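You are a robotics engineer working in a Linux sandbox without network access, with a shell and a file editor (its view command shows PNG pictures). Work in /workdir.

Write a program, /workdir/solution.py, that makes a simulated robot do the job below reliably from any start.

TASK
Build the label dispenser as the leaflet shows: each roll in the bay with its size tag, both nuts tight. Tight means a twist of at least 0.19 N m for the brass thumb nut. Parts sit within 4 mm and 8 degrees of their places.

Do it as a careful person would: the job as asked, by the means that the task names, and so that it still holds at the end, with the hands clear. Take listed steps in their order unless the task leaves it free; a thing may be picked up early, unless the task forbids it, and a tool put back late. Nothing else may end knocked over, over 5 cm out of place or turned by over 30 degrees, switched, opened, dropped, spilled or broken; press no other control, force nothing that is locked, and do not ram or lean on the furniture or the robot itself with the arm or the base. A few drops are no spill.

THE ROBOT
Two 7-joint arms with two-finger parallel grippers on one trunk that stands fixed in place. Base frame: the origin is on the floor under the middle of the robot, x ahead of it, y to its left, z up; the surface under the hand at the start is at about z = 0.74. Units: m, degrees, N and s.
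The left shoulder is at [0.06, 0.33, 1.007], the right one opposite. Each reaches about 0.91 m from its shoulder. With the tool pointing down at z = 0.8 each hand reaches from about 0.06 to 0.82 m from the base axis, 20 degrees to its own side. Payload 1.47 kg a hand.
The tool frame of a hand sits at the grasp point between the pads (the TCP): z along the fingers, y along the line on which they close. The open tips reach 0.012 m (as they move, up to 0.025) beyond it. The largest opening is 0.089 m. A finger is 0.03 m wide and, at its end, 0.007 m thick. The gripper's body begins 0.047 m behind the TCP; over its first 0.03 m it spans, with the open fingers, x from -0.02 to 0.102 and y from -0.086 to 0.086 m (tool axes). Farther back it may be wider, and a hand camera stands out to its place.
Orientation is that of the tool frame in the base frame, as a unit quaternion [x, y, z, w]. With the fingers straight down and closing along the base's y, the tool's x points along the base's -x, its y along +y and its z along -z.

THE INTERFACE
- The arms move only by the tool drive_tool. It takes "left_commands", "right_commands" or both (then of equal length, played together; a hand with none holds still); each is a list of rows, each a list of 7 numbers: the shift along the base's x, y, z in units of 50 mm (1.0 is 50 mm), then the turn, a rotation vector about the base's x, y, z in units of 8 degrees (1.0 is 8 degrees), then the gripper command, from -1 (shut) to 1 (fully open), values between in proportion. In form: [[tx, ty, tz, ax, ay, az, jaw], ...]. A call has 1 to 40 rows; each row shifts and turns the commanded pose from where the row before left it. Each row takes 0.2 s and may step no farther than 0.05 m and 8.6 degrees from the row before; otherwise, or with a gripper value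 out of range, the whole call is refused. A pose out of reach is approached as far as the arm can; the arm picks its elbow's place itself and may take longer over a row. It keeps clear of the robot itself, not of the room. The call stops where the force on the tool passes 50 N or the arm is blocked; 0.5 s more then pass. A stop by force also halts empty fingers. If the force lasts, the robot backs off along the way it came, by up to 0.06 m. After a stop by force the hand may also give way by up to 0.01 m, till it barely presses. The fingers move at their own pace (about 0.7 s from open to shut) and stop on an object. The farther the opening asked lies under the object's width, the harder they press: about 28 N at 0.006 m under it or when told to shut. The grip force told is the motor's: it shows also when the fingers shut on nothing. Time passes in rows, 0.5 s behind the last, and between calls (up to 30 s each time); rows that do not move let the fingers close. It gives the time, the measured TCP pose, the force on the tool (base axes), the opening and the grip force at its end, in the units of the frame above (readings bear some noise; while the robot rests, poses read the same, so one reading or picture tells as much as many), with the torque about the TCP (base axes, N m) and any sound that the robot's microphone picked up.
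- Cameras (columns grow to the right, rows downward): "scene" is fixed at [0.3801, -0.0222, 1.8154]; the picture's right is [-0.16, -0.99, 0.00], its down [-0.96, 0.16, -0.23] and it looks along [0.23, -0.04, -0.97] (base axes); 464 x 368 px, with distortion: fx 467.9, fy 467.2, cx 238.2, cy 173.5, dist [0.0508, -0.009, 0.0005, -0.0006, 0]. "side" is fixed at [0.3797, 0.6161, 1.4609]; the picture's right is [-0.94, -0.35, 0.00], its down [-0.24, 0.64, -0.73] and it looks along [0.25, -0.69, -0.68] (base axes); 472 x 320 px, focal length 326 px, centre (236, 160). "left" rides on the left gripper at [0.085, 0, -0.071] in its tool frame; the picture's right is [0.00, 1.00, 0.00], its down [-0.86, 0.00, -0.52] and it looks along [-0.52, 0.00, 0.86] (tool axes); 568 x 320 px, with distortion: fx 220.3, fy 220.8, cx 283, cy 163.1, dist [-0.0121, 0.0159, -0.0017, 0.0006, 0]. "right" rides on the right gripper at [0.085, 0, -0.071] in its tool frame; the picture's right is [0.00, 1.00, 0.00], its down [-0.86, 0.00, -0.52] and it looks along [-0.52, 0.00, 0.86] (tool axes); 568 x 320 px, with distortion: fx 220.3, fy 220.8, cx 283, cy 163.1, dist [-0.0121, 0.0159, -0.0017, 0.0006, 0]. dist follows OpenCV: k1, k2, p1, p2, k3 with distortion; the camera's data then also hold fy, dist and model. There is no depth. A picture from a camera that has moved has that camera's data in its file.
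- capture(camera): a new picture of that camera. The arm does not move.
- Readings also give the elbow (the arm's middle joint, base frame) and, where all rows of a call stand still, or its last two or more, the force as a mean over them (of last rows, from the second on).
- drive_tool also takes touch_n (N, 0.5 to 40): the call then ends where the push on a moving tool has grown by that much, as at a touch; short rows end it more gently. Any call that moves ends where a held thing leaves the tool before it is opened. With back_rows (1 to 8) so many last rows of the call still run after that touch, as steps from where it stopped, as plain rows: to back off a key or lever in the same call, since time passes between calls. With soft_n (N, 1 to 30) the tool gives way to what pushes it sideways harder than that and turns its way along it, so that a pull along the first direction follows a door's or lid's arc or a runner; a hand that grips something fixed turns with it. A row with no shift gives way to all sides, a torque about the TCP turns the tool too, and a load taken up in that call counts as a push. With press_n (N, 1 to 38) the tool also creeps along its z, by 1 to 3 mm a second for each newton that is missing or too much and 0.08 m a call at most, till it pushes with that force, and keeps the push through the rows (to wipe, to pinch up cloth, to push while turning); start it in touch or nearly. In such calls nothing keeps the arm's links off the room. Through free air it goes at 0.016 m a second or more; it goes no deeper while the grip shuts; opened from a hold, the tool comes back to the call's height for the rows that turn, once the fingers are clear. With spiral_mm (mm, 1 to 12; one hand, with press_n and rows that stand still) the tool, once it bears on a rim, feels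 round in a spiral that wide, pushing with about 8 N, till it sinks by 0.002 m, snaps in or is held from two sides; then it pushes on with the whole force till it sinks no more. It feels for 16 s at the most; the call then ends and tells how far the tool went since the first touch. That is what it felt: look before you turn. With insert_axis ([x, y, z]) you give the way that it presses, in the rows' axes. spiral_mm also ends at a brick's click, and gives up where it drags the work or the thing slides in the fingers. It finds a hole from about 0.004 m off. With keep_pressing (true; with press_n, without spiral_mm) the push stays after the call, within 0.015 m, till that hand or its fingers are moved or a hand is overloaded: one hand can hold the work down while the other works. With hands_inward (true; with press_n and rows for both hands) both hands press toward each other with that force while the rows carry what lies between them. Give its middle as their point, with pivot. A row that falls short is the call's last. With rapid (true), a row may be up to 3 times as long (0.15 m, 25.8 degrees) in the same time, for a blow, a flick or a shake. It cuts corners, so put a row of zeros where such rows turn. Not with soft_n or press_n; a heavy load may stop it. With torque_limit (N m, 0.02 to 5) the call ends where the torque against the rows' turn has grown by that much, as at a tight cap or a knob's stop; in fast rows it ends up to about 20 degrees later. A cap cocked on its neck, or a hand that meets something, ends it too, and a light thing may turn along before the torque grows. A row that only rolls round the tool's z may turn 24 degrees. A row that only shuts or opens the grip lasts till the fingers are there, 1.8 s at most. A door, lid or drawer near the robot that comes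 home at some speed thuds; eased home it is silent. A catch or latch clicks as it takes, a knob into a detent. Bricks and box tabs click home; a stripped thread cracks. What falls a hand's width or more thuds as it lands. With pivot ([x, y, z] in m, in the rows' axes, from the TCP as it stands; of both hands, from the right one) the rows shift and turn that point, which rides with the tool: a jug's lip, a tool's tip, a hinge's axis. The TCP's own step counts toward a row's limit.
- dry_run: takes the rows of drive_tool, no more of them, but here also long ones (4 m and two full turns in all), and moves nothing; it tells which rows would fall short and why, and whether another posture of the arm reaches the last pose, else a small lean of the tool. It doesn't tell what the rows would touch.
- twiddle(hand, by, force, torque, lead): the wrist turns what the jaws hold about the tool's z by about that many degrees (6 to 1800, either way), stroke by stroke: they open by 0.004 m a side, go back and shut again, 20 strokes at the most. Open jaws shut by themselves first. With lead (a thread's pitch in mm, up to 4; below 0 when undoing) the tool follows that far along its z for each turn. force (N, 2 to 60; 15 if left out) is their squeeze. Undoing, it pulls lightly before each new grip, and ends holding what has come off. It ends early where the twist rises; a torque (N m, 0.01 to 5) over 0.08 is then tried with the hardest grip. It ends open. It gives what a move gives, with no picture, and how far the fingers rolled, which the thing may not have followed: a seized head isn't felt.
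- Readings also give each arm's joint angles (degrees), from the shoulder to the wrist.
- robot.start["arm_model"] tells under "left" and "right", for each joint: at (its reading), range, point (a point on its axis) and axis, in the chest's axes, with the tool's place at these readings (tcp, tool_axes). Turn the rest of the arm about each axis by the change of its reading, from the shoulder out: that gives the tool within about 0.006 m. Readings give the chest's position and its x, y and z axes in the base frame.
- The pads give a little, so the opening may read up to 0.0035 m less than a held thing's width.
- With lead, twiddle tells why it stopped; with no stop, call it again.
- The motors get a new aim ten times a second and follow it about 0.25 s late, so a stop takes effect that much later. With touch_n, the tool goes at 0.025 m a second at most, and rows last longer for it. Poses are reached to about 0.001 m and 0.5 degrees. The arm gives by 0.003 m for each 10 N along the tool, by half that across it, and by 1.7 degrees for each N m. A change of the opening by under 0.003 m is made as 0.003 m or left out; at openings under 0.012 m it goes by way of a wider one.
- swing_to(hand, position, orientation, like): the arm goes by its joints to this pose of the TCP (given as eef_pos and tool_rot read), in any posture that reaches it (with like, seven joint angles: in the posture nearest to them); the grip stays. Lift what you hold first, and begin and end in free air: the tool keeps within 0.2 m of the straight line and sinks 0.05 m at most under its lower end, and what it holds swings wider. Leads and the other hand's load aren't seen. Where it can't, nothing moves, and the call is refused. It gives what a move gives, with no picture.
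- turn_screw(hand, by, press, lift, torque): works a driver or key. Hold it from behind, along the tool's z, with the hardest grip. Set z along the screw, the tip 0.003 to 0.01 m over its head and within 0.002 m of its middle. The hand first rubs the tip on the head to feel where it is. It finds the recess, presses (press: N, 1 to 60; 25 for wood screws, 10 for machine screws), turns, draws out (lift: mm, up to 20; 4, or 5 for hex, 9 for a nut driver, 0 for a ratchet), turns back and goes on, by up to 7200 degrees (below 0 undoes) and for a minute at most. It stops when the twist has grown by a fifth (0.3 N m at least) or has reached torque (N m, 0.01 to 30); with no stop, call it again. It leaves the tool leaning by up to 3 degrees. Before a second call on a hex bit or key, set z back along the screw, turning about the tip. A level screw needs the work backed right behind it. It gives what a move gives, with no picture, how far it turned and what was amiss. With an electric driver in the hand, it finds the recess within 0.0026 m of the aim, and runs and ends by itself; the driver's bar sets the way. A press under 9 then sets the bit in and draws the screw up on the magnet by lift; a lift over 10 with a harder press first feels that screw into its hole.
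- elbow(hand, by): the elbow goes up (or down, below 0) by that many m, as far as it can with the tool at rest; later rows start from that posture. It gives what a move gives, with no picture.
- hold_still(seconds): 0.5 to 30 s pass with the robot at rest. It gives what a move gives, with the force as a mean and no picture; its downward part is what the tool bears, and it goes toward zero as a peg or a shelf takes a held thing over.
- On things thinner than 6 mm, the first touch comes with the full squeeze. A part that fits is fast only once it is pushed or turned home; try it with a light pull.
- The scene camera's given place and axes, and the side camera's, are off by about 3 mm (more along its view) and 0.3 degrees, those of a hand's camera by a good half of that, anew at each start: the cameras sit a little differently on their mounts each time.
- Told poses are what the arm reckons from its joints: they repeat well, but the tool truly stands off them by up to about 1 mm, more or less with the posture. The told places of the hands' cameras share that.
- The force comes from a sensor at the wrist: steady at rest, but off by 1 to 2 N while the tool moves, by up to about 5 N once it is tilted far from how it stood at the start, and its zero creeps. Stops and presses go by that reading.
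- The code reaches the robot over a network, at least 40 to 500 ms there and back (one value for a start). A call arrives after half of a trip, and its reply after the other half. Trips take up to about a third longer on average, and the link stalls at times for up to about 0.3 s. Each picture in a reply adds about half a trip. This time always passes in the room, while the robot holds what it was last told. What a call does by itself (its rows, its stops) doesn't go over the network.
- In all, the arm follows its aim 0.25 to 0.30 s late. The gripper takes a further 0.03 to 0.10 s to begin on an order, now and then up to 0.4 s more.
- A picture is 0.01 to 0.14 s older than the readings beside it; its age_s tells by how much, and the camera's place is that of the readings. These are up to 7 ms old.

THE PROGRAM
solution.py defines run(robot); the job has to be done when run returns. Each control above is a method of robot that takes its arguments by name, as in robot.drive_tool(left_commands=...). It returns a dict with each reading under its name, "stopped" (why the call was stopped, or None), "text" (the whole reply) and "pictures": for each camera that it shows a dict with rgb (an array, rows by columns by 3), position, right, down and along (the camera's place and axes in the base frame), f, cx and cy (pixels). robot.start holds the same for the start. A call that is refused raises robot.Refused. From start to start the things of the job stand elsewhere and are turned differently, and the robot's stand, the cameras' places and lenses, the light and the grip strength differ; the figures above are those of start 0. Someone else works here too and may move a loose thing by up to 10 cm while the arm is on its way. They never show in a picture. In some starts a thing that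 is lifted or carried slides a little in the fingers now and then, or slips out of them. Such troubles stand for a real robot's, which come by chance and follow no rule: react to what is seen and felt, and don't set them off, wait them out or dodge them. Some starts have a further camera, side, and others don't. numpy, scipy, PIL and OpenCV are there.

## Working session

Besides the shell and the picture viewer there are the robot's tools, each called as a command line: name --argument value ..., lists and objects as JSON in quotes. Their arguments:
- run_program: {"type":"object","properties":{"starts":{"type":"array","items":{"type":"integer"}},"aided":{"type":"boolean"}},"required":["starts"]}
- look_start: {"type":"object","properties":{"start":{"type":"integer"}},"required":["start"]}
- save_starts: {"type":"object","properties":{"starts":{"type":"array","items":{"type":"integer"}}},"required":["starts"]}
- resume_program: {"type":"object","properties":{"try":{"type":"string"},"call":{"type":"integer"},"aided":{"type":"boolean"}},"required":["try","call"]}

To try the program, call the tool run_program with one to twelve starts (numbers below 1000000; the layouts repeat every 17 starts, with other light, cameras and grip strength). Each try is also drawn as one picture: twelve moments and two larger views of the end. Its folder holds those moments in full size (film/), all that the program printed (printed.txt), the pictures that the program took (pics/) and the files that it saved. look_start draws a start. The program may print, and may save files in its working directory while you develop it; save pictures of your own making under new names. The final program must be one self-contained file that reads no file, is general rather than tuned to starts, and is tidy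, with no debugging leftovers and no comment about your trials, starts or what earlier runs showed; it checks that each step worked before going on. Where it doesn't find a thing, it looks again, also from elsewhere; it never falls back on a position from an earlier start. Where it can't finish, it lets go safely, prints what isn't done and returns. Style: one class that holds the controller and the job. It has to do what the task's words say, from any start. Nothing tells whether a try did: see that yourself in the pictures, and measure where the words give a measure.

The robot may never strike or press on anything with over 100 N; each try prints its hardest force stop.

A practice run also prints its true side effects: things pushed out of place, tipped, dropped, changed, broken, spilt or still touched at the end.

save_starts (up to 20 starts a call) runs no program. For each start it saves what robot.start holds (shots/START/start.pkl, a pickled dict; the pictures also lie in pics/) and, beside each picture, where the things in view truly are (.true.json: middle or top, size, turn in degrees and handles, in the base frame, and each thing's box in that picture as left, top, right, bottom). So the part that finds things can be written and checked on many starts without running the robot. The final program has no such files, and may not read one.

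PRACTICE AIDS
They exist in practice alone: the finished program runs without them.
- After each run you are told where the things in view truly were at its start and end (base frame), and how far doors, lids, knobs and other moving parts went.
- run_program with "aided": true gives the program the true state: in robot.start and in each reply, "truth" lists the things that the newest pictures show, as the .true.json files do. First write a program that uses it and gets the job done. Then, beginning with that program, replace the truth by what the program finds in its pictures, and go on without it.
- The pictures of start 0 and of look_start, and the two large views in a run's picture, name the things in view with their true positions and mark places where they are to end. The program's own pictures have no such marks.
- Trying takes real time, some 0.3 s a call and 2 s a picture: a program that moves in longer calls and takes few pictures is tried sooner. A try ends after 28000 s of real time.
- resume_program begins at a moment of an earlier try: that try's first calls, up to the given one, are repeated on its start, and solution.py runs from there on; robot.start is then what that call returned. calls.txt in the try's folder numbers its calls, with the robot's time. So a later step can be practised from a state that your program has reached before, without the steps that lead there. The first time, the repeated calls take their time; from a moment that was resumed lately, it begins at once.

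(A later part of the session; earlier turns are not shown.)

run_program --starts '[1]' --aided true

```text
start 1: the program crashed; ended at 38 s after 21 calls; force stops 0; side effects: none; picture: runs/012_start1/film.png
truly, at the start (base frame, m): dispenser base middle [0.6, -0.15, 0.762], turned -90.0 degrees; notched cheek middle [0.485, -0.35, 0.775], turned -90.0 degrees; notched cheek middle [0.485, -0.395, 0.775], turned -90.0 degrees; roll divider middle [0.635, -0.35, 0.775], turned -90.0 degrees; roll divider middle [0.635, -0.395, 0.775], turned -90.0 degrees; roll divider middle [0.635, -0.44, 0.775], turned -90.0 degrees; bed roller middle [0.56, -0.495, 0.764], turned 0.0 degrees; bed roller middle [0.56, -0.545, 0.764], turned 0.0 degrees; small size roll middle [0.57, 0.2, 0.78], turned -90.0 degrees; small size tag middle [0.485, 0.113, 0.764], turned -90.0 degrees; medium size roll middle [0.675, 0.09, 0.786], turned -90.0 degrees; medium size tag middle [0.485, 0.241, 0.764], turned -90.0 degrees; large size roll middle [0.57, 0.09, 0.784], turned -90.0 degrees; large size tag middle [0.485, 0.049, 0.764], turned -90.0 degrees; extra large size roll middle [0.675, 0.2, 0.782], turned -90.0 degrees; extra large size tag middle [0.485, 0.177, 0.764], turned -90.0 degrees
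truly, at the end (base frame, m): dispenser base middle [0.6, -0.15, 0.762], turned -90.0 degrees; notched cheek middle [0.485, -0.35, 0.775], turned -90.0 degrees; notched cheek middle [0.485, -0.395, 0.775], turned -90.0 degrees; roll divider middle [0.635, -0.35, 0.775], turned -90.0 degrees; roll divider middle [0.635, -0.395, 0.775], turned -90.0 degrees; roll divider middle [0.635, -0.44, 0.775], turned -90.0 degrees; bed roller middle [0.56, -0.495, 0.764], turned 0.0 degrees; bed roller middle [0.56, -0.545, 0.764], turned 0.0 degrees; small size roll middle [0.57, 0.2, 0.78], turned -90.0 degrees; small size tag middle [0.485, 0.113, 0.764], turned -90.0 degrees; medium size roll middle [0.675, 0.09, 0.786], turned -90.0 degrees; medium size tag middle [0.485, 0.241, 0.764], turned -90.0 degrees; large size roll middle [0.57, 0.09, 0.784], turned -90.0 degrees; large size tag middle [0.485, 0.049, 0.764], turned -90.0 degrees; extra large size roll middle [0.675, 0.2, 0.782], turned -90.0 degrees; extra large size tag middle [0.485, 0.177, 0.764], turned -90.0 degrees
Traceback (most recent call last):
  File "solution.py", line 1169, in run
    a.find_base(); LOG('base',a.base.pose[:3,3]*1000,gap(np.eye(4),a.base.pose)[3:]/DEG,[gap(np.eye(4),a.mount[h])*1000 for h in a.mount])
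    ~~~~~~~~~~~^^
  File "solution.py", line 1078, in find_base
    self.calibrate(views, scene)
    ~~~~~~~~~~~~~~^^^^^^^^^^^^^^
  File "solution.py", line 1104, in calibrate
    raise Setback('the base does not show clearly')
<run_path>.Setback: the base does not show clearly
```

```bash
cd /workdir && cat build.sh && wc -l src/*.py && cat src/a_geom.py src/b_arm.py
```

```text
#!/bin/bash
cd /workdir; if [ "$1" = final ]; then cat src/[a-y]_*.py > solution.py; else cat src/[a-z]_*.py > solution.py; fi; python -m py_compile solution.py && wc -l solution.py
  195 src/a_geom.py
   50 src/b_arm.py
  174 src/c_vision.py
  145 src/d_parts.py
  152 src/e_search.py
   62 src/f_ground.py
  210 src/g_motion.py
  157 src/h_look.py
    4 src/x_job.py
   26 src/z_dev.py
 1175 total
from functools import cache
from itertools import product
from types import SimpleNamespace as Record

import cv2
import numpy as np
from scipy.spatial.transform import Rotation

MM = 1e-3
DEG = np.pi / 180
X, Y, Z = np.eye(3)

# Paints as log(red / green) and log(green / blue), and how far towards grey a sheen may take them.
HUES = {'wood': (.2, .37), 'brass': (.28, .85), 'orange': (.64, .85), 'red': (.96, .27),
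        'yellow': (.26, 1.35), 'green': (-.55, .65), 'blue': (-.4, -.42)}
PALEST = {'wood': .8, 'brass': .72, 'orange': .62, 'yellow': .62, 'blue': .6, 'red': .4, 'green': .35}
COLOURS = [*HUES, 'black', 'silver', 'print', 'tint', 'slate']


# ---------------------------------------------------------------- poses

def turn(axis, degrees):
    """Rotation matrix about a unit axis."""
    return cv2.Rodrigues(np.asarray(axis, float) * degrees * DEG)[0]


def pose(position=(0, 0, 0), rotation=None):
    T = np.eye(4)
    T[:3, 3] = position
    if rotation is not None:
        T[:3, :3] = rotation
    return T


def inverse(T):
    return pose(-T[:3, :3].T @ T[:3, 3], T[:3, :3].T)


def apply(T, points):
    return np.asarray(points) @ T[:3, :3].T + T[:3, 3]


def twist(x):
    """Pose from a shift (m) and a rotation vector (rad)."""
    return pose(x[:3], cv2.Rodrigues(np.array(x[3:6], float))[0])


def nudged(T, x):
    """T shifted by x[:3] and turned about its own origin by x[3:], both in the outer frame."""
    return pose(T[:3, 3] + x[:3], cv2.Rodrigues(np.array(x[3:6], float))[0] @ T[:3, :3])


def shifted(T, shift):
    return pose(T[:3, 3] + shift, T[:3, :3])


def gap(A, B):
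    """Shift and rotation vector that take pose A to pose B."""
    return np.r_[B[:3, 3] - A[:3, 3], Rotation.from_matrix(B[:3, :3] @ A[:3, :3].T).as_rotvec()]


def unit(v):
    return v / np.maximum(np.linalg.norm(v, axis=-1, keepdims=True), 1e-12)


def angle(a, b):
    return np.arccos(np.clip(unit(np.asarray(a, float)) @ unit(np.asarray(b, float)), -1, 1)) / DEG


# ---------------------------------------------------------------- solid models (given in mm)

def prism(axis, outline, low, high):
    """Convex piece: an outline in the two other coordinates, drawn out along an axis."""
    outline = np.asarray(outline, float) * MM
    others = [i for i in range(3) if i != axis]
    ends = np.zeros((2, len(outline), 3))
    ends[:, :, others] = outline
    ends[:, :, axis] = np.array([[low], [high]]) * MM
    along = np.eye(3)[axis]
    normals = unit(np.cross(np.roll(ends[0], -1, 0) - ends[0], along))
    normals *= np.sign(((ends[0] - ends[0].mean(0)) * normals).sum(1))[:, None]
    planes = np.vstack([np.c_[normals, (normals * ends[0]).sum(1)],
                        np.r_[-along, -low * MM], np.r_[along, high * MM]])
    lines = [(a, b) for ring in ends for a, b in zip(ring, np.roll(ring, -1, 0))]
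    return Record(planes=planes, lines=lines + list(zip(*ends)), ends=ends, round=None)


def box(x, y, z):
    return prism(2, [(x[0], y[0]), (x[1], y[0]), (x[1], y[1]), (x[0], y[1])], *z)


def cylinder(axis, radius, low, high, centre=(0, 0)):
    a = np.arange(20) * np.pi / 10
    piece = prism(axis, np.c_[np.cos(a), np.sin(a)] * radius + centre, low, high)
    piece.lines = []
    piece.round = Record(ends=piece.ends.mean(1), radius=radius * MM, axis=axis)
    return piece


def circle(axis, centre, radius, step):
    """Points and tangents of a circle about a coordinate axis."""
    n = max(16, int(2 * np.pi * radius / step))
    a = (np.arange(n) + .5)[:, None] * 2 * np.pi / n
    u, v = np.delete(np.eye(3), axis, 0)
    return centre + radius * (np.cos(a) * u + np.sin(a) * v), np.cos(a) * v - np.sin(a) * u


def spaced(a, b, step):
    n = max(1, int(round(np.linalg.norm(b - a) / step)))
    return a + (b - a) * (np.arange(n)[:, None] + .5) / n


def depth(model, points):
    """How far points lie outside a model; below zero inside. Never more than the true distance."""
    heights = points @ model.planes[:, :3].T - model.planes[:, 3]
    return np.maximum.reduceat(heights, model.first, 1).min(1)


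def solid(pieces, holes=(), step=3.):
    """A union of convex pieces, with sample points on its edges and faces.

    holes: (axis, centre, radius) of rims that show in pictures only."""
    step *= MM
    model = Record(planes=np.vstack([p.planes for p in pieces]), step=step,
                   first=np.cumsum([0] + [len(p.planes) for p in pieces[:-1]]),
                   rounds=[p.round for p in pieces if p.round], pieces=pieces,
                   corners=np.vstack([p.ends.reshape(-1, 3) for p in pieces]))
    points, tangents, skin, normals = [], [], [], []
    for piece in pieces:
        for a, b in piece.lines:
            if np.linalg.norm(b - a) > .6 * step:
                points.append(spaced(a, b, step))
                tangents.append(np.tile(unit(b - a), (len(points[-1]), 1)))
        for end in piece.round.ends if piece.round else ():
            p, t = circle(piece.round.axis, end, piece.round.radius, step)
            points.append(p)
            tangents.append(t)
        low, high = piece.ends
        for a, b, plane in zip(low, np.roll(low, -1, 0), piece.planes):
            side = spaced(a, b, 1.5 * step)[:, None] + spaced(0 * a, high[0] - low[0], 1.5 * step)
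            skin.append(side.reshape(-1, 3))
            normals.append(np.tile(plane[:3], (len(skin[-1]), 1)))
        for ring, plane in zip(piece.ends, piece.planes[-2:]):
            ticks = [spaced(*np.array([[a], [b]]), 1.5 * step)[:, 0] for a, b in zip(ring.min(0), ring.max(0))]
            grid = np.stack(np.meshgrid(*ticks), -1).reshape(-1, 3)
            skin.append(grid[(grid @ piece.planes[:-2, :3].T < piece.planes[:-2, 3]).all(1)])
            normals.append(np.tile(plane[:3], (len(skin[-1]), 1)))
    points, tangents, skin, normals = map(np.vstack, (points, tangents, skin, normals))

    # Seams between flush pieces are no edges: exactly half of a small ring round them is inside.
    u = unit(np.cross(tangents, np.eye(3)[np.abs(tangents).argmin(1)]))
    v = np.cross(tangents, u)
    inside = sum(depth(model, points + .3 * MM * (np.cos(a) * u + np.sin(a) * v)) < 1e-9
                 for a in (np.arange(16) + .5) * np.pi / 8)
    keep = (inside != 8) & (inside < 15)
    rims = [circle(axis, np.array(centre) * MM, radius * MM, step / 2) for axis, centre, radius in holes]
    model.points = np.vstack([points[keep]] + [p for p, _ in rims])
    model.tangents = np.vstack([tangents[keep]] + [t for _, t in rims])
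    bare = depth(model, skin + .3 * MM * normals) > 0
    for axis, centre, radius in holes:
        bare &= np.linalg.norm(skin - np.array(centre) * MM, axis=1) > (radius + 1) * MM
    model.skin, model.normals = skin[bare], normals[bare]
    model.radius = np.linalg.norm(model.corners, axis=1).max()
    return model


def contour(model, eye):
    """Edge points and tangents of a model, with the sides of its cylinders as seen from eye."""
    points, tangents = [model.points], [model.tangents]
    for c in model.rounds:
        axis = np.eye(3)[c.axis]
        out = (eye - c.ends[0]) * (1 - axis)
        ratio = c.radius / max(np.linalg.norm(out), 1e-9)
        if ratio < .9:
            for sign in (-1, 1):
                rim = c.radius * (ratio * unit(out) + sign * np.sqrt(1 - ratio ** 2) * np.cross(axis, unit(out)))
                points.append(spaced(*c.ends, model.step) + rim)
                tangents.append(np.tile(axis, (len(points[-1]), 1)))
    return np.vstack(points), np.vstack(tangents)


def blocked(model, eye, points, grow=-.15 * MM):
    """Which lines of sight from eye to points pass through the model, grown by a margin."""
    rays = points - eye
    along = np.clip(-(rays @ eye) / (rays ** 2).sum(1), 0, 1)
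    near = np.linalg.norm(eye + along[:, None] * rays, axis=1) < model.radius + 2 * abs(grow)
    result = np.zeros(len(points), bool)
    if near.any():
        rate = rays[near] @ model.planes[:, :3].T
        rate[np.abs(rate) < 1e-12] = 1e-12
        t = (model.planes[:, 3] + grow - model.planes[:, :3] @ eye) / rate
        enter = np.maximum.reduceat(np.where(rate < 0, t, 0), model.first, 1)
        leave = np.minimum.reduceat(np.where(rate > 0, t, 1), model.first, 1)
        result[near] = (np.maximum(enter, 0) < np.minimum(leave, 1)).any(1)
    return result


# ---------------------------------------------------------------- arm kinematics

def make_arm(model, chest):
    """An arm's joint axes in the base frame, with the joint ranges that leave room for small moves."""
    limits = np.array(model['range']) + [8, -8]
    limits[3, 0] = 42
    return Record(at=np.array(model['at']), points=apply(chest, model['point']), limits=limits,
                  axes=unit(np.array(model['axis']) @ chest[:3, :3].T),
                  tool=chest @ pose(model['tcp'], Rotation.from_matrix(np.array(model['tool_axes']).T).as_matrix()))


def forward(arm, joints):
    """Tool poses, joint points and joint axes for rows of joint angles."""
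    T = np.tile(np.eye(4), (len(joints), 1, 1))
    points, axes = [], []
    for point, axis, change in zip(arm.points, arm.axes, (joints - arm.at).T * DEG):
        points.append(T[:, :3, :3] @ point + T[:, :3, 3])
        axes.append(T[:, :3, :3] @ axis)
        K = np.cross(np.eye(3), axis)
        step = np.tile(np.eye(4), (len(joints), 1, 1))
        step[:, :3, :3] += np.sin(change)[:, None, None] * K + (1 - np.cos(change))[:, None, None] * (K @ K)
        step[:, :3, 3] = point - step[:, :3, :3] @ point
        T = T @ step
    return T @ arm.tool, np.stack(points, 1), np.stack(axes, 1)


def postures(arm, targets):
    """Elbow-up joint angles for tool poses, and which of the poses they reach."""
    targets = np.reshape(targets, (-1, 4, 4))
    joints = np.tile([0., 0, 0, 115, 0, 65, 0], (len(targets), 1))
    tool = forward(arm, joints[:1])[0][0]
    wrist = targets[:, :3, 3] - .2 * targets[:, :3, 2] - arm.points[0]
    ahead = tool[:3, 3] - arm.points[0]
    joints[:, 0] = (np.arctan2(wrist[:, 1], wrist[:, 0]) - np.arctan2(ahead[1], ahead[0])) / DEG * arm.axes[0, 2]
    free = [0, 1, 3, 4, 5, 6]
    for count in range(24):
        tools, points, axes = forward(arm, joints)
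        rotation = Rotation.from_matrix(targets[:, :3, :3] @ np.swapaxes(tools[:, :3, :3], 1, 2)).as_rotvec()
        if count < 2:
            joints[:, 6] += (rotation * axes[:, 6]).sum(1) / DEG
            continue
        error = np.c_[targets[:, :3, 3] - tools[:, :3, 3], .2 * rotation]
        J = np.concatenate([np.cross(axes, tools[:, None, :3, 3] - points), .2 * axes], 2)[:, free]
        step = np.linalg.solve(J @ np.swapaxes(J, 1, 2) + 1e-4 * np.eye(6), J @ error[..., None])[..., 0]
        joints[:, free] += step / np.maximum(1, np.abs(step).max(1, keepdims=True) / .4) / DEG
        joints[:, 6] = (joints[:, 6] + 180) % 360 - 180
        joints[:, :6] = np.clip(joints[:, :6], *arm.limits[:6].T)
    return joints, (np.linalg.norm(error, axis=1) < .5 * MM) & (np.abs(joints[:, 6]) < arm.limits[6, 1])
```

```bash
cd /workdir && cat src/c_vision.py src/d_parts.py
```

```text
# ---------------------------------------------------------------- pictures

def camera_pose(picture):
    axes = np.array([picture['right'], picture['down'], picture['along']], float).T
    return pose(picture['position'], Rotation.from_matrix(axes).as_matrix())


def chroma(rgb):
    """Brightness and the two log colour ratios of each pixel."""
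    smooth = cv2.GaussianBlur(np.asarray(rgb, np.float32), (0, 0), .8)
    logs = np.log(smooth + 8)
    return smooth.mean(2), logs[..., :2] - logs[..., 1:]


def colour_cast(picture):
    """The camera's colour cast, judged by the wooden trays."""
    bright, ratios = chroma(picture['rgb'])
    ratios = ratios[(bright > 50) & (bright < 200)][::5] - HUES['wood']
    cast = np.zeros(2)
    for _ in range(4):
        near = np.linalg.norm(ratios - cast, axis=1) < .12
        if near.sum() > 300:
            cast = np.median(ratios[near], 0)
    return cast


def colour_maps(rgb, cast):
    """For each of COLOURS, how well each pixel matches it, from 0 to 255."""
    def step(value):
        return 1 / (1 + np.exp(-np.clip(value, -20, 20)))

    bright, ratios = chroma(rgb)
    ratios = ratios - np.float32(cast)
    a, b = ratios[..., 0], ratios[..., 1]
    fits = {}
    for name, (u, v) in HUES.items():
        share = np.clip((a * u + b * v) / (u * u + v * v), PALEST.get(name, .45), 1.2)
        width = .05 + .055 * (u * u + v * v) ** .5
        fits[name] = np.exp(-((a - share * u) ** 2 + (b - share * v) ** 2) / (2 * width ** 2))
    total = sum(fits.values()) + .1
    maps = {name: 1.1 * fit / total for name, fit in fits.items()}
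    grey = np.hypot(a - .03, b - .03)
    logs = np.log(np.asarray(rgb, np.float32).mean(2) + 20)
    spread = np.sqrt(np.maximum(cv2.blur(logs * logs, (7, 7)) - cv2.blur(logs, (7, 7)) ** 2, 0))
    maps['black'] = step((48 - bright) / 6) * step((.27 - grey) / .04)
    maps['silver'] = step((bright - 45) / 6) * step((.2 - grey) / .03) * step((a - b + .05) / .012) * step((a + .04) / .02)
    maps['print'] = cv2.blur(step((spread - .13) / .03) * step((.22 - grey) / .04) * step((bright - 30) / 6), (3, 3))
    maps['tint'] = cv2.dilate(step((grey - .22) / .03), np.ones((3, 3)))
    maps['slate'] = step((-.04 - a - b) / .03) * step((a + b + .65) / .05) * step((.2 - np.abs(a - b)) / .03)
    return np.array([np.minimum(maps[name], 1) * 255 for name in COLOURS], np.uint8)


def make_view(picture, cast=(0, 0)):
    """A picture with its lens, its told pose, its colour classes and its colour gradients."""
    rgb = np.asarray(picture['rgb'], np.float32)
    tone = cv2.transform(cv2.GaussianBlur(rgb, (0, 0), .6),
                         np.array([[.33, .34, .33], [1., -1., 0], [.5, .5, -1.]], np.float32))
    level = cv2.GaussianBlur(tone[..., 0] + 25, (0, 0), 4)[..., None]
    return Record(told=camera_pose(picture), pose=camera_pose(picture), blockers=[],
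                  focal=np.array([picture['f'], picture.get('fy', picture['f'])]),
                  centre=np.array([picture['cx'], picture['cy']]),
                  dist=np.asarray(picture.get('dist', np.zeros(5)), float),
                  size=np.array(rgb.shape[1::-1]), colours=colour_maps(rgb, cast),
                  slope=[cv2.Sobel(tone, cv2.CV_32F, *d, scale=1 / 8) / level for d in ((1, 0), (0, 1))])


def project(view, points):
    """Pixels of points given in the camera's frame; far outside the picture if they are not in front."""
    z = points[..., 2]
    x, y = points[..., 0] / np.maximum(z, 1e-3), points[..., 1] / np.maximum(z, 1e-3)
    k1, k2, p1, p2, k3 = view.dist
    r2 = np.minimum(x * x + y * y, 4.)
    gain = 1 + r2 * (k1 + r2 * (k2 + r2 * k3))
    pixels = np.stack([x * gain + 2 * p1 * x * y + p2 * (r2 + 2 * x * x),
                       y * gain + p1 * (r2 + 2 * y * y) + 2 * p2 * x * y], -1) * view.focal + view.centre
    return np.where((z > .01)[..., None], np.clip(pixels, -9999, 9999), -9999)


def sight_lines(view, pixels):
    """Directions (base frame) in which pixels look."""
    lens = np.array([[view.focal[0], 0, view.centre[0]], [0, view.focal[1], view.centre[1]], [0, 0, 1]])
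    flat = cv2.undistortPoints(pixels.reshape(-1, 1, 2).astype(np.float64), lens, view.dist)[:, 0]
    return unit(np.c_[flat, np.ones(len(flat))]) @ view.pose[:3, :3].T


def in_picture(view, pixels, border=3):
    return ((pixels >= border) & (pixels <= view.size - 1 - border)).all(-1)


def sample(image, pixels):
    """Bilinear values of an image at an array of pixels."""
    flat = pixels.reshape(-1, 2).astype(np.float32)
    rows = max(1, -(-len(flat) // 4096))
    grid = np.resize(flat, (rows * min(4096, max(1, len(flat))), 2)).reshape(rows, -1, 2)
    values = cv2.remap(image, grid, None, cv2.INTER_LINEAR, borderMode=cv2.BORDER_REPLICATE)
    return values.reshape(grid.shape[0] * grid.shape[1], -1)[:len(flat)].reshape(pixels.shape[:-1] + image.shape[2:])


def in_sight(view, points, others):
    """Which points (base frame) the picture shows, given (model, pose, margin) of what may hide them."""
    seen = in_picture(view, project(view, apply(inverse(view.pose), points)))
    for model, T, grow in list(others) + view.blockers:
        back = inverse(T)
        seen[seen] = ~blocked(model, apply(back, view.pose[:3, 3]), apply(back, points[seen]), grow)
    return seen


def visible_edges(view, model, T, others=(), every=1):
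    """The model's edge points and tangents (its own frame) that a view shows."""
    eye = apply(inverse(T), view.pose[:3, 3])
    points, tangents = (a[::every] for a in contour(model, eye))
    keep = np.linalg.norm(np.cross(unit(points - eye), tangents), axis=1) > .25
    keep[keep] = in_sight(view, apply(T, points[keep]), [(model, T, -.15 * MM), *others])
    return points[keep], tangents[keep]


def edge_lines(view, T, points, tangents):
    """Pixels and picture normals of edge points; T (one or many) takes them into the camera's frame."""
    R, p = np.swapaxes(T[..., :3, :3], -1, -2), T[..., None, :3, 3]
    pixels = project(view, points @ R + p)
    along = unit(project(view, (points + .5 * MM * tangents) @ R + p) - pixels)
    return pixels, along[..., ::-1] * [-1, 1]


def contrast(view, pixels, normals):
    """Colour gradient along the normals."""
    return sample(view.slope[0], pixels) * normals[..., :1] + sample(view.slope[1], pixels) * normals[..., 1:]


def match_edges(view, pixels, normals, reach):
    """Offset of the likeliest picture edge along each normal, and a weight for it."""
    steps = np.arange(-np.ceil(2 * reach + 1), np.ceil(2 * reach + 1) + .1, .5)
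    line = pixels[:, None] + steps[:, None] * normals[:, None]
    side = 1.2 * normals[:, None, ::-1] * [1, -1]
    profile = np.linalg.norm(sum(contrast(view, line + k * side, normals[:, None]) for k in (-1, 0, 1)) / 3, axis=2)
    left, mid, right = profile[:, :-2], profile[:, 1:-1], profile[:, 2:]
    offsets = steps[1:-1] + .25 * (left - right) / np.minimum(left - 2 * mid + right, -1e-9)
    strength = mid ** 2 / (mid ** 2 + .05 ** 2) * ((mid > left) & (mid >= right) & (mid > .012))
    best = (strength * np.exp(-.5 * (steps[1:-1] / reach) ** 2)).argmax(1)
    rows = np.arange(len(pixels))
    weight = strength[rows, best] * in_picture(view, pixels)
    return np.where(weight > 0, offsets[rows, best], 0), weight


def align(terms, transforms, spread, reaches=(2.5, 2, 1.5, 1.2, 1, .8, .7, .7)):
    """Robust Gauss-Newton fit of model edges to picture edges.

    terms: (view, points, tangents); transforms(x) gives each term's camera-from-model pose;
    spread: prior standard deviations of x about zero. Returns x, its covariance, and for
    each term the share of points that found their edge."""
    spread = np.asarray(spread, float)
    x = np.zeros(len(spread))
    for reach in reaches:
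        now = transforms(x)
        moved = [transforms(x + d) for d in np.diag(spread * 1e-3)]
        H, g, support = np.eye(len(x)), -x / spread, []
        for k, (view, points, tangents) in enumerate(terms):
            if not len(points):
                support.append(0.)
                continue
            pixels, normals = edge_lines(view, now[k], points, tangents)
            offset, weight = match_edges(view, pixels, normals, reach)
            support.append(np.mean((weight > .15) & (np.abs(offset) < 1)))
            J = np.zeros((len(points), len(x)))
            for j, other in enumerate(moved):
                if not np.array_equal(other[k], now[k]):
                    J[:, j] = ((project(view, apply(other[k], points)) - pixels) * normals).sum(1) * 1e3
            weight = weight / (1 + (offset / reach) ** 2) ** 2
            H += J.T @ (J * weight[:, None])
            g += J.T @ (offset * weight)
        x = x + np.linalg.solve(H, g) * spread
    return x, np.linalg.inv(H) * np.outer(spread, spread), support


# ---------------------------------------------------------------- the kit (sizes in mm)

def both(low, high):
    """A span and its mirror image."""
    return (low, high), (-high, -low)


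def mirrored(outline):
    return outline, [(-a, b) for a, b in outline]


def make_base():
    pieces = [box((-94.6, 94.6), (-154.6, 154.6), (0, 8))]
    for y in (-134, -67, 0, 67, 134):
        pieces += [box(np.add(x, 33), np.add(w, y), (8, 21)) for x in both(39, 55) for w in both(3.5, 6.3)]
        pieces += [box(np.add(x, 33), (y - 6.3, y + 6.3), (8, 21)) for x in both(57.1, 59.6)]
    for y in (-100.5, -33.5, 33.5, 100.5):
        pieces += [box(np.add(x, -85), (y - 15.6, y + 15.6), (8, 14.5)) for x in both(3, 5.1)]
        pieces += [box((-90.1, -79.9), np.add(w, y), (8, 14.5)) for w in both(16.7, 18.6)]
    for y in (-140, 140):
        pieces += [cylinder(2, 8, 8, 20, (-57, y)), cylinder(2, 3, 20, 44.5, (-57, y))]
    return make_kind('base', solid(pieces, step=4), 'slate', [np.eye(3)], [np.eye(3)], [], entry=0)


def grips(anchors, closing, width, depths, offsets=(0,)):
    """Tool poses in a part's frame that shut along an axis on anchor points, from all sides.

    The anchor lies so deep behind the fingertips and so far off the pads' middle; the
    first of each choice is the best."""
    found = []
    across = np.roll(closing, 1)
    for (i, anchor), (j, deep), (k, offset), sign, a in product(
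            enumerate(anchors), enumerate(depths), enumerate(offsets), (1, -1), range(0, 360, 15)):
        z = turn(closing, a) @ across
        R = np.c_[np.cross(sign * closing, z), sign * closing, z]
        position = (np.array(anchor) - R @ [offset, 0, fingertip(width) - deep]) * MM
        found.append(Record(pose=pose(position, R), width=width, cost=.4 * bool(i) + .3 * j + .06 * abs(offset)))
    return found


def make_kind(name, model, colour, symmetries, rests, holds, entry, drop=0., paint=None):
    """rests: turns in which the part can lie, the way it is built in first. entry: how far it goes
    down between its neighbours into its seat. drop: how far above the seat it is let go."""
    colours = np.full(len(model.skin), COLOURS.index(colour))
    if paint:
        colours = paint(model.skin / MM, model.normals, colours)
    chosen = np.random.default_rng(0).permutation(np.flatnonzero(colours >= 0))[:400]
    probes = Record(points=model.skin[chosen], normals=model.normals[chosen], colours=colours[chosen])
    return Record(name=name, model=model, colour=COLOURS.index(colour), probes=probes, rests=rests, grips=holds,
                  symmetries=np.array([pose(rotation=R) for R in symmetries]), round=len(symmetries) > 8,
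                  entry=entry * MM, drop=drop * MM)


def make_kit():
    """The parts in the leaflet's order, each with its seat in the frame of the base."""
    same, crosswise, level = np.eye(3), turn(Z, 90), turn(X, 90)
    half = [same, turn(Z, 180)]
    spin = [turn(Z, a) for a in range(0, 360, 15)]
    flat = [same, level, level.T]
    tooth = [(28.7, -9.4), (55, -9.4), (55, 24), (52, 27), (31.4, 27), (28.7, 20.3)]
    middle = [(-19.3, -9.4), (19.3, -9.4), (19.3, 20.3), (16.6, 27), (-16.6, 27), (-19.3, 20.3)]
    bar = [(-55, 7.5), (55, 7.5), (55, 24), (52, 27), (-52, 27), (-55, 24)]
    cheek = make_kind(
        'cheek', solid([box((-55, 55), (-2, 2), (-27, -9.4))] +
                       [prism(1, outline, -2, 2) for outline in (middle, *mirrored(tooth))]),
        'black', half, flat, grips([(0, 0, 10)], Y, 4, (12, 6)), entry=13)
    divider = make_kind(
        'divider', solid([prism(1, bar, -2, 2)] + [box(x, (-2, 2), (-27, 7.5)) for x in both(36.2, 55)]),
        'orange', half, flat, grips([(0, 0, 17)], Y, 4, (10, 6)), entry=30)
    roller = make_kind(
        'roller', solid([cylinder(2, 8, -129.7, 129.7), cylinder(2, 3.8, -143, 143)]), 'silver',
        [a @ b for a in (same, turn(X, 180)) for b in spin], [level],
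        grips([(0, 0, 0), (0, 0, 25), (0, 0, -25)], Y, 16, (7,)), entry=36)
    strip = solid([box((-152, 152), (-9, 9), (-2, 2))], [(2, (x, 0, z), 3.7) for x in (-140, 140) for z in (-2, 2)])
    peel, brake = (make_kind(name, strip, colour, [a @ b for a in half for b in (same, turn(X, 180))], [same],
                             grips([(0, 0, 0)], Y, 18, depths), entry=entry, drop=drop)
                   for name, colour, depths, entry, drop in (('silver strip', 'silver', (7, 4, 1), 25, 0),
                                                             ('red strip', 'red', (4.5, 1), 21, 4)))
    nut = make_kind(
        'nut', solid([cylinder(2, 12.3, -3.15, 8.25), cylinder(2, 8.9, -8.25, -3.15)],
                     [(2, (0, 0, z), 3) for z in (-8.25, 8.25)], step=1.5), 'brass',
        spin, [same, level, turn(X, 180)], grips([(0, 0, 2.5)], Y, 26, (4.5,), (0, 6, -6, 10.5, -10.5)),
        entry=17, drop=8)
    seats = [(cheek, (33, y, 35), same) for y in (134, -134)]
    seats += [(roller, (x, 0, 30), level) for x in (57, 9)]
    seats += [(divider, (33, y, 35), same) for y in (67, 0, -67)]
    seats += [(peel, (-57, 0, 22), crosswise), (brake, (-57, 0, 26), crosswise)]
    seats += [(nut, (-57, y, 36.25), same) for y in (140, -140)]
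    sizes = (('S', 'yellow', 32, 100.5), ('M', 'blue', 38, 33.5), ('L', 'red', 36, -33.5), ('XL', 'green', 34, -100.5))
    for size, colour, _, y in sizes:
        tag = make_kind(size + ' tag', solid([box((-14.9, 14.9), (-1.5, 1.5), (-16, 15.8))], step=2), colour,
                        half, flat, grips([(0, 0, 8)], Y, 3, (8, 4)), entry=7)
        seats.append((tag, (-85, y, 24), crosswise))
    for size, colour, r, y in sizes:
        def paint(points, normals, colours, r=r):
            ring = np.abs(np.hypot(*points[:, :2].T) - (r + 11) / 2) < (r - 23) / 2
            printed = np.select([points[:, 2] < 10, points[:, 2] > 15], [COLOURS.index('print'), COLOURS.index('tint')], -1)
            return np.where(np.abs(normals[:, 2]) < .5, printed, np.where(ring, colours, -1))
        height = 30 + np.sqrt((r + 8) ** 2 - 24 ** 2)
        roll = make_kind(size + ' roll', solid([cylinder(2, r, -29, 29)], [(2, (0, 0, z), 12.5) for z in (-29, 29)]),
                         colour, spin, [level, same, turn(X, 180)], grips([(0, 0, 0)], Y, 2 * r, (9,)),
                         entry=62 - height + r, paint=paint)
        seats.append((roll, (33, y, height), level))
    return [Record(kind=kind, seat=pose(np.array(at) * MM, R)) for kind, at, R in seats]


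# ---------------------------------------------------------------- the hand (sizes in mm, tool frame)

def fingertip(opening):
    """How far the fingertips reach beyond the grasp point."""
    return np.sqrt(55 ** 2 - (opening / 2 - 9) ** 2) - 29.9


def finger_outline(half_width, tip, chamfer, length):
    side = [(half_width, tip - length), (half_width, tip - chamfer), (half_width - chamfer, tip)]
    return side + [(-x, z) for x, z in side[::-1]]


@cache
def hand_model(opening):
    """The gripper's solid, the part of it that its own camera sees, and points on fingers and body."""
    h, tip = opening / 2, fingertip(opening)
    fingers = [prism(1, finger_outline(16, tip, 2, 20), *y) for y in both(h, h + 6.5)]
    fingers += [box((-16, 16), y, (tip - 44, tip - 18.5)) for y in both(h, h + 12)]
    link = [(h + 4, tip - 40), (h + 18, tip - 40), (h + 42, tip - 60), (h + 42, -80), (min(h + 4, 12), -80),
            (min(h + 4, 12), -58)]
    palm = [prism(0, outline, -17, 17) for outline in mirrored(link)]
    palm += [box((-21, 27), (-50, 50), (-80, -47)), box((-48, 36), (-52, 52), (-150, -77))]
    rest = [box((64, 104), (-18, 18), (-95, -51)), box((20, 80), (-8, 8), (-135, -85)), cylinder(2, 48, -290, -150)]
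    fine, coarse = solid(fingers, step=3.5), solid(palm + rest, step=11)
    return Record(whole=solid(fingers + palm + rest, step=30), seen=solid(fingers + palm, step=30),
                  fingers=np.vstack([fine.points, fine.skin]), body=np.vstack([coarse.points, coarse.skin]))


def fingertip_model(opening):
    """The fingers' ends as they show in the hand's own picture."""
    h, tip = opening / 2, fingertip(opening) - 1.75
    return solid([prism(1, finger_outline(14.6, tip - .3, 1.8, 36), *y) for y in both(h, h + 1.5)] +
                 [prism(1, finger_outline(16.05, tip, 2, 36), *y) for y in both(h + 1.5, h + 6.5)], step=1.5)


# The leaflet leans back behind the base.
LEAFLET = solid([prism(1, [(115, 0), (380, 0), (380, 300)], -190, 210)], step=200)
```

```bash
cd /workdir && cat src/e_search.py src/f_ground.py
```

```text
# ---------------------------------------------------------------- finding parts

def open_pixels(view, known):
    """A map, at a third of the picture's size, of where no known thing covers the view."""
    grid = np.stack(np.meshgrid(*(np.arange(1, n + 2, 3) for n in view.size)), -1)
    eye = view.pose[:3, 3]
    far = eye + 2 * sight_lines(view, grid)
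    free = np.ones(len(far), bool)
    for model, T, grow in list(known) + view.blockers:
        back = inverse(T)
        free &= ~blocked(model, apply(back, eye), apply(back, far), grow)
    return free.reshape(grid.shape[:2])


def colour_score(kind, views, masks, poses, count=70):
    """For many poses at once, how far the pictures have the part's colours where it would show."""
    points, normals = (a[:count].astype(np.float32) for a in (kind.probes.points, kind.probes.normals))
    score = np.zeros(len(poses))
    for view, free in zip(views, masks):
        C = (inverse(view.pose) @ poses).astype(np.float32)
        near = in_picture(view, project(view, C[:, :3, 3]), -kind.model.radius / .15 * view.focal[0])
        R = np.swapaxes(C[near, :3, :3], 1, 2)
        placed = points @ R + C[near, None, :3, 3]
        facing = np.maximum(-(normals @ R * unit(placed)).sum(-1), 0)
        pixels = project(view, placed)
        u, v = np.moveaxis(np.clip(pixels + .5, 0, view.size - 1).astype(int), -1, 0)
        match = view.colours[kind.probes.colours[:count], v, u] / 127.5 - 1
        score[near] += (facing * match * free[v // 3, u // 3] * in_picture(view, pixels, 0)).sum(1)
    return score


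def scattered(poses, spread, count, rng, frame=np.eye(3)):
    """Random poses round each of the given ones; spread is in m and rad along the frame's axes."""
    noise = (rng.normal(size=(len(poses), count, 6)) * spread).reshape(-1, 2, 3) @ frame.T
    noise[::count] = 0
    result = np.repeat(poses, count, 0)
    result[:, :3, 3] += noise[:, 0]
    result[:, :3, :3] = Rotation.from_rotvec(noise[:, 1]).as_matrix() @ result[:, :3, :3]
    return result


def resting_poses(kind, views, masks, levels, rng, count=9000):
    """Random ways for a part to lie on the given levels, each in line with a pixel of its colour."""
    eyes, rays = [], []
    for view, free in zip(views, masks):
        v, u = np.nonzero(view.colours[kind.colour] > 160)
        pixels = rng.permutation(np.c_[u, v][free[v // 3, u // 3]])[:1500]
        if len(pixels):
            rays.append(sight_lines(view, pixels))
            eyes.append(np.tile(view.pose[:3, 3], (len(pixels), 1)))
    if not rays:
        return np.zeros((0, 4, 4))
    pick = rng.integers(sum(map(len, rays)), size=count)
    eyes, rays = np.vstack(eyes)[pick], np.vstack(rays)[pick]
    rests = np.array(kind.rests + kind.rests[:1])
    which = rng.integers(len(rests), size=count)
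    poses = np.tile(np.eye(4), (count, 1, 1))
    poses[:, :3, :3] = Rotation.from_rotvec(rng.uniform(0, 2 * np.pi, (count, 1)) * Z).as_matrix() @ rests[which]
    poses[:, 2, 3] = rng.choice(levels, count) - (kind.model.corners @ rests[:, 2].T).min(0)[which]
    own = kind.probes.points[kind.probes.colours == kind.colour]
    spots = (poses[:, :3, :3] @ rng.choice(own, count)[..., None])[..., 0]
    distance = (poses[:, 2, 3] + spots[:, 2] - eyes[:, 2]) / np.minimum(rays[:, 2], -.05)
    poses[:, :2, 3] = (eyes + distance[:, None] * rays - spots)[:, :2]
    return poses


def outline_gap(kind, A, B):
    """How far (m) the part's ends are apart in two poses, its symmetries aside."""
    error = gap(A, nearest_twin(kind, B, A))
    return np.linalg.norm(error[:3]) + np.linalg.norm(error[3:]) * kind.model.radius


def nearest_twin(kind, T, other):
    """Of the poses that look the same as T, the one that is turned most like the other."""
    twins = T @ kind.symmetries
    twin = twins[np.einsum('nij,ij->n', twins[:, :3, :3], other[:3, :3]).argmax()]
    if kind.round:
        R = twin[:3, :3].T @ other[:3, :3]
        twin = twin @ pose(rotation=turn(Z, np.arctan2(R[1, 0] - R[0, 1], R[0, 0] + R[1, 1]) / DEG))
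    return twin


def best_poses(kind, views, masks, poses, spread, rng, count, frame=np.eye(3)):
    """Distinct poses among the given ones that fit the colours best, each improved by random steps."""
    def distinct(poses, scores, count, apart):
        kept = []
        ends = np.abs(poses[:, :3, :3]) @ kind.model.corners.max(0)
        marks = np.c_[poses[:, :3, 3], ends, poses[:, :3, 2] * kind.model.radius * (len(kind.symmetries) == 24)]
        while len(kept) < count and len(scores) and scores.max() > -np.inf:
            kept.append(scores.argmax())
            scores[np.linalg.norm(marks - marks[kept[-1]], axis=1) < apart] = -np.inf
        return poses[kept]

    size = kind.model.radius
    poses = distinct(poses, colour_score(kind, views, masks, poses, 50), 4 * count, .25 * min(size, .06))
    if not len(poses):
        return poses
    for scale, probes in ((1, 70), (.7, 70), (.5, 70), (.35, 150), (.25, 150), (.15, 150)):
        trials = scattered(poses, np.multiply(spread, scale), 40, rng, frame)
        scores = colour_score(kind, views, masks, trials, probes).reshape(len(poses), -1)
        poses = trials.reshape(len(poses), -1, 4, 4)[np.arange(len(poses)), scores.argmax(1)]
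        if scale < .6:
            poses = distinct(poses, scores.max(1), count, .15 * min(size, .04))
    return poses


def judge(kind, views, T, known):
    """How well a pose agrees with the pictures: shares of edges and of colours found, and points in view."""
    edges, colours, own = [], [], []
    probes = kind.probes
    for view in views:
        C = inverse(view.pose) @ T
        points, tangents = visible_edges(view, kind.model, T, known)
        if len(points) > 8:
            offset, weight = match_edges(view, *edge_lines(view, C, points, tangents), 1.)
            edges.append(np.minimum(weight / .3, 1) * np.exp(-.5 * (offset / .9) ** 2))
            seen = (unit(inverse(C)[:3, 3] - probes.points) * probes.normals).sum(1) > .2
            seen[seen] = in_sight(view, apply(T, probes.points[seen]), known)
            u, v = (project(view, apply(C, probes.points[seen])) + .5).astype(int).T
            colours.append(view.colours[probes.colours[seen], v, u] / 255)
            own.append(probes.colours[seen] == kind.colour)
    if not edges:
        return Record(pose=T, edges=0., colour=0., seen=0., views=0, quality=0.)
    views, edges, colours, own = len(edges), *map(np.concatenate, (edges, colours, own))
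    colour = min((colours.sum() + 2) / (len(colours) + 4), (colours[own].sum() + 2) / (own.sum() + 4))
    return Record(pose=T, edges=edges.mean(), colour=colour, seen=len(edges) / len(kind.model.points), views=views,
                  quality=edges.mean() * colour)


def refine(kind, views, T, known, spread, frame=np.eye(3), reaches=((3, 2.5, 2, 1.5), (1.2, 1, .8, .7))):
    """Fits a pose to the pictures' edges and judges it."""
    for stage in reaches:
        terms = [(view, *visible_edges(view, kind.model, T, known)) for view in views]
        terms = [term for term in terms if len(term[1]) > 8]
        backs = [inverse(view.pose) for view, _, _ in terms]

        def moved(x, start=T):
            return nudged(start, np.r_[frame @ x[:3], frame @ x[3:]])

        T = moved(align(terms, lambda x: backs @ moved(x) if terms else [], spread, stage)[0])
    return judge(kind, views, T, known)


def anchor(view, base, known):
    """Takes the arm's small error of place out of a view, by where the base shows in it."""
    points, tangents = visible_edges(view, base.kind.model, base.pose, known, 2)
    if len(points) > 60:
        x = align([(view, points, tangents)], lambda x: [inverse(nudged(view.pose, x)) @ base.pose],
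                  [.4 * MM] * 3 + [.08 * DEG] * 3, (1.5, 1.2, 1, .8))[0]
        view.pose = nudged(view.pose, x)


# ---------------------------------------------------------------- height maps (1 mm cells, base frame)

MAP_CORNER, MAP_SIZE = np.array([0, -850]), np.array([1100, 1700])


def cells(points):
    """Row and column of the map under points."""
    index = np.clip((points[..., :2] * 1000 - MAP_CORNER).astype(np.int32), 0, MAP_SIZE - 1)
    return index[..., 0], index[..., 1]


def stamp(ground, model, T):
    """Raises a height map to the top of a model."""
    for piece in model.pieces:
        i, j = cells(apply(T, piece.ends.reshape(-1, 3)))
        x, y = (np.arange(k.min(), k.max() + 1) + corner + .5 for k, corner in zip((i, j), MAP_CORNER))
        normals = piece.planes[:, :3] @ T[:3, :3].T
        room = piece.planes[:, 3] + normals @ T[:3, 3] - (x[:, None, None] * normals[:, 0] + y[:, None] * normals[:, 1]) * MM
        up = normals[:, 2] > -1e-6
        levels = room / np.where(up, np.maximum(normals[:, 2], 1e-6), normals[:, 2])
        top, bottom = levels[..., up].min(2), levels[..., ~up].max(2)
        window = ground[i.min():i.max() + 1, j.min():j.max() + 1]
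        window[:] = np.where(top >= bottom, np.maximum(window, top), window)


def widened(ground, margin):
    """A height map with everything on it grown sideways by a margin (mm)."""
    shape = cv2.MORPH_ELLIPSE if margin < 8 else cv2.MORPH_RECT
    return cv2.dilate(ground, cv2.getStructuringElement(shape, (2 * margin + 1,) * 2))


def headroom(ground, poses, points):
    """For each pose, the least height of its points above a height map."""
    result = np.zeros(len(poses))
    for first in range(0, len(poses), 200):
        some = poses[first:first + 200].astype(np.float32)
        placed = points.astype(np.float32) @ np.swapaxes(some[:, :3, :3], 1, 2) + some[:, None, :3, 3]
        result[first:first + 200] = (placed[..., 2] - ground[cells(placed)]).min(1)
    return result


HAND_BALLS = np.array([[0, 28, -5, 30], [0, -28, -5, 30], [0, 45, -55, 45], [0, -45, -55, 45], [85, 0, -72, 34],
                       [0, 0, -110, 62], [0, 0, -180, 55], [0, 0, -250, 65]]) * MM


def arm_balls(arm, joints, load=()):
    """Spheres (x, y, z, radius) that cover an arm, its hand and the points (tool frame) of its load."""
    tools, points, _ = forward(arm, joints)
    balls = np.vstack([HAND_BALLS] + [np.r_[p, 20 * MM] for p in load])
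    centres = [balls[:, :3] @ np.swapaxes(tools[:, :3, :3], 1, 2) + tools[:, None, :3, 3]]
    for a, b in ((0, 3), (3, 5)):
        centres.append(points[:, a, None] + np.linspace(0, 1, 5)[:, None] * (points[:, b] - points[:, a])[:, None])
    radii = np.r_[balls[:, 3], np.full(10, .085)]
    return np.concatenate([np.concatenate(centres, 1), np.tile(radii[:, None], (len(joints), 1, 1))], 2)


def ball_gap(some, others):
    """For each row of spheres, its least distance from one set of spheres."""
    distance = np.linalg.norm(some[:, :, None, :3] - others[:, :3], axis=3)
    return (distance - some[:, :, None, 3] - others[:, 3]).min((1, 2))
```

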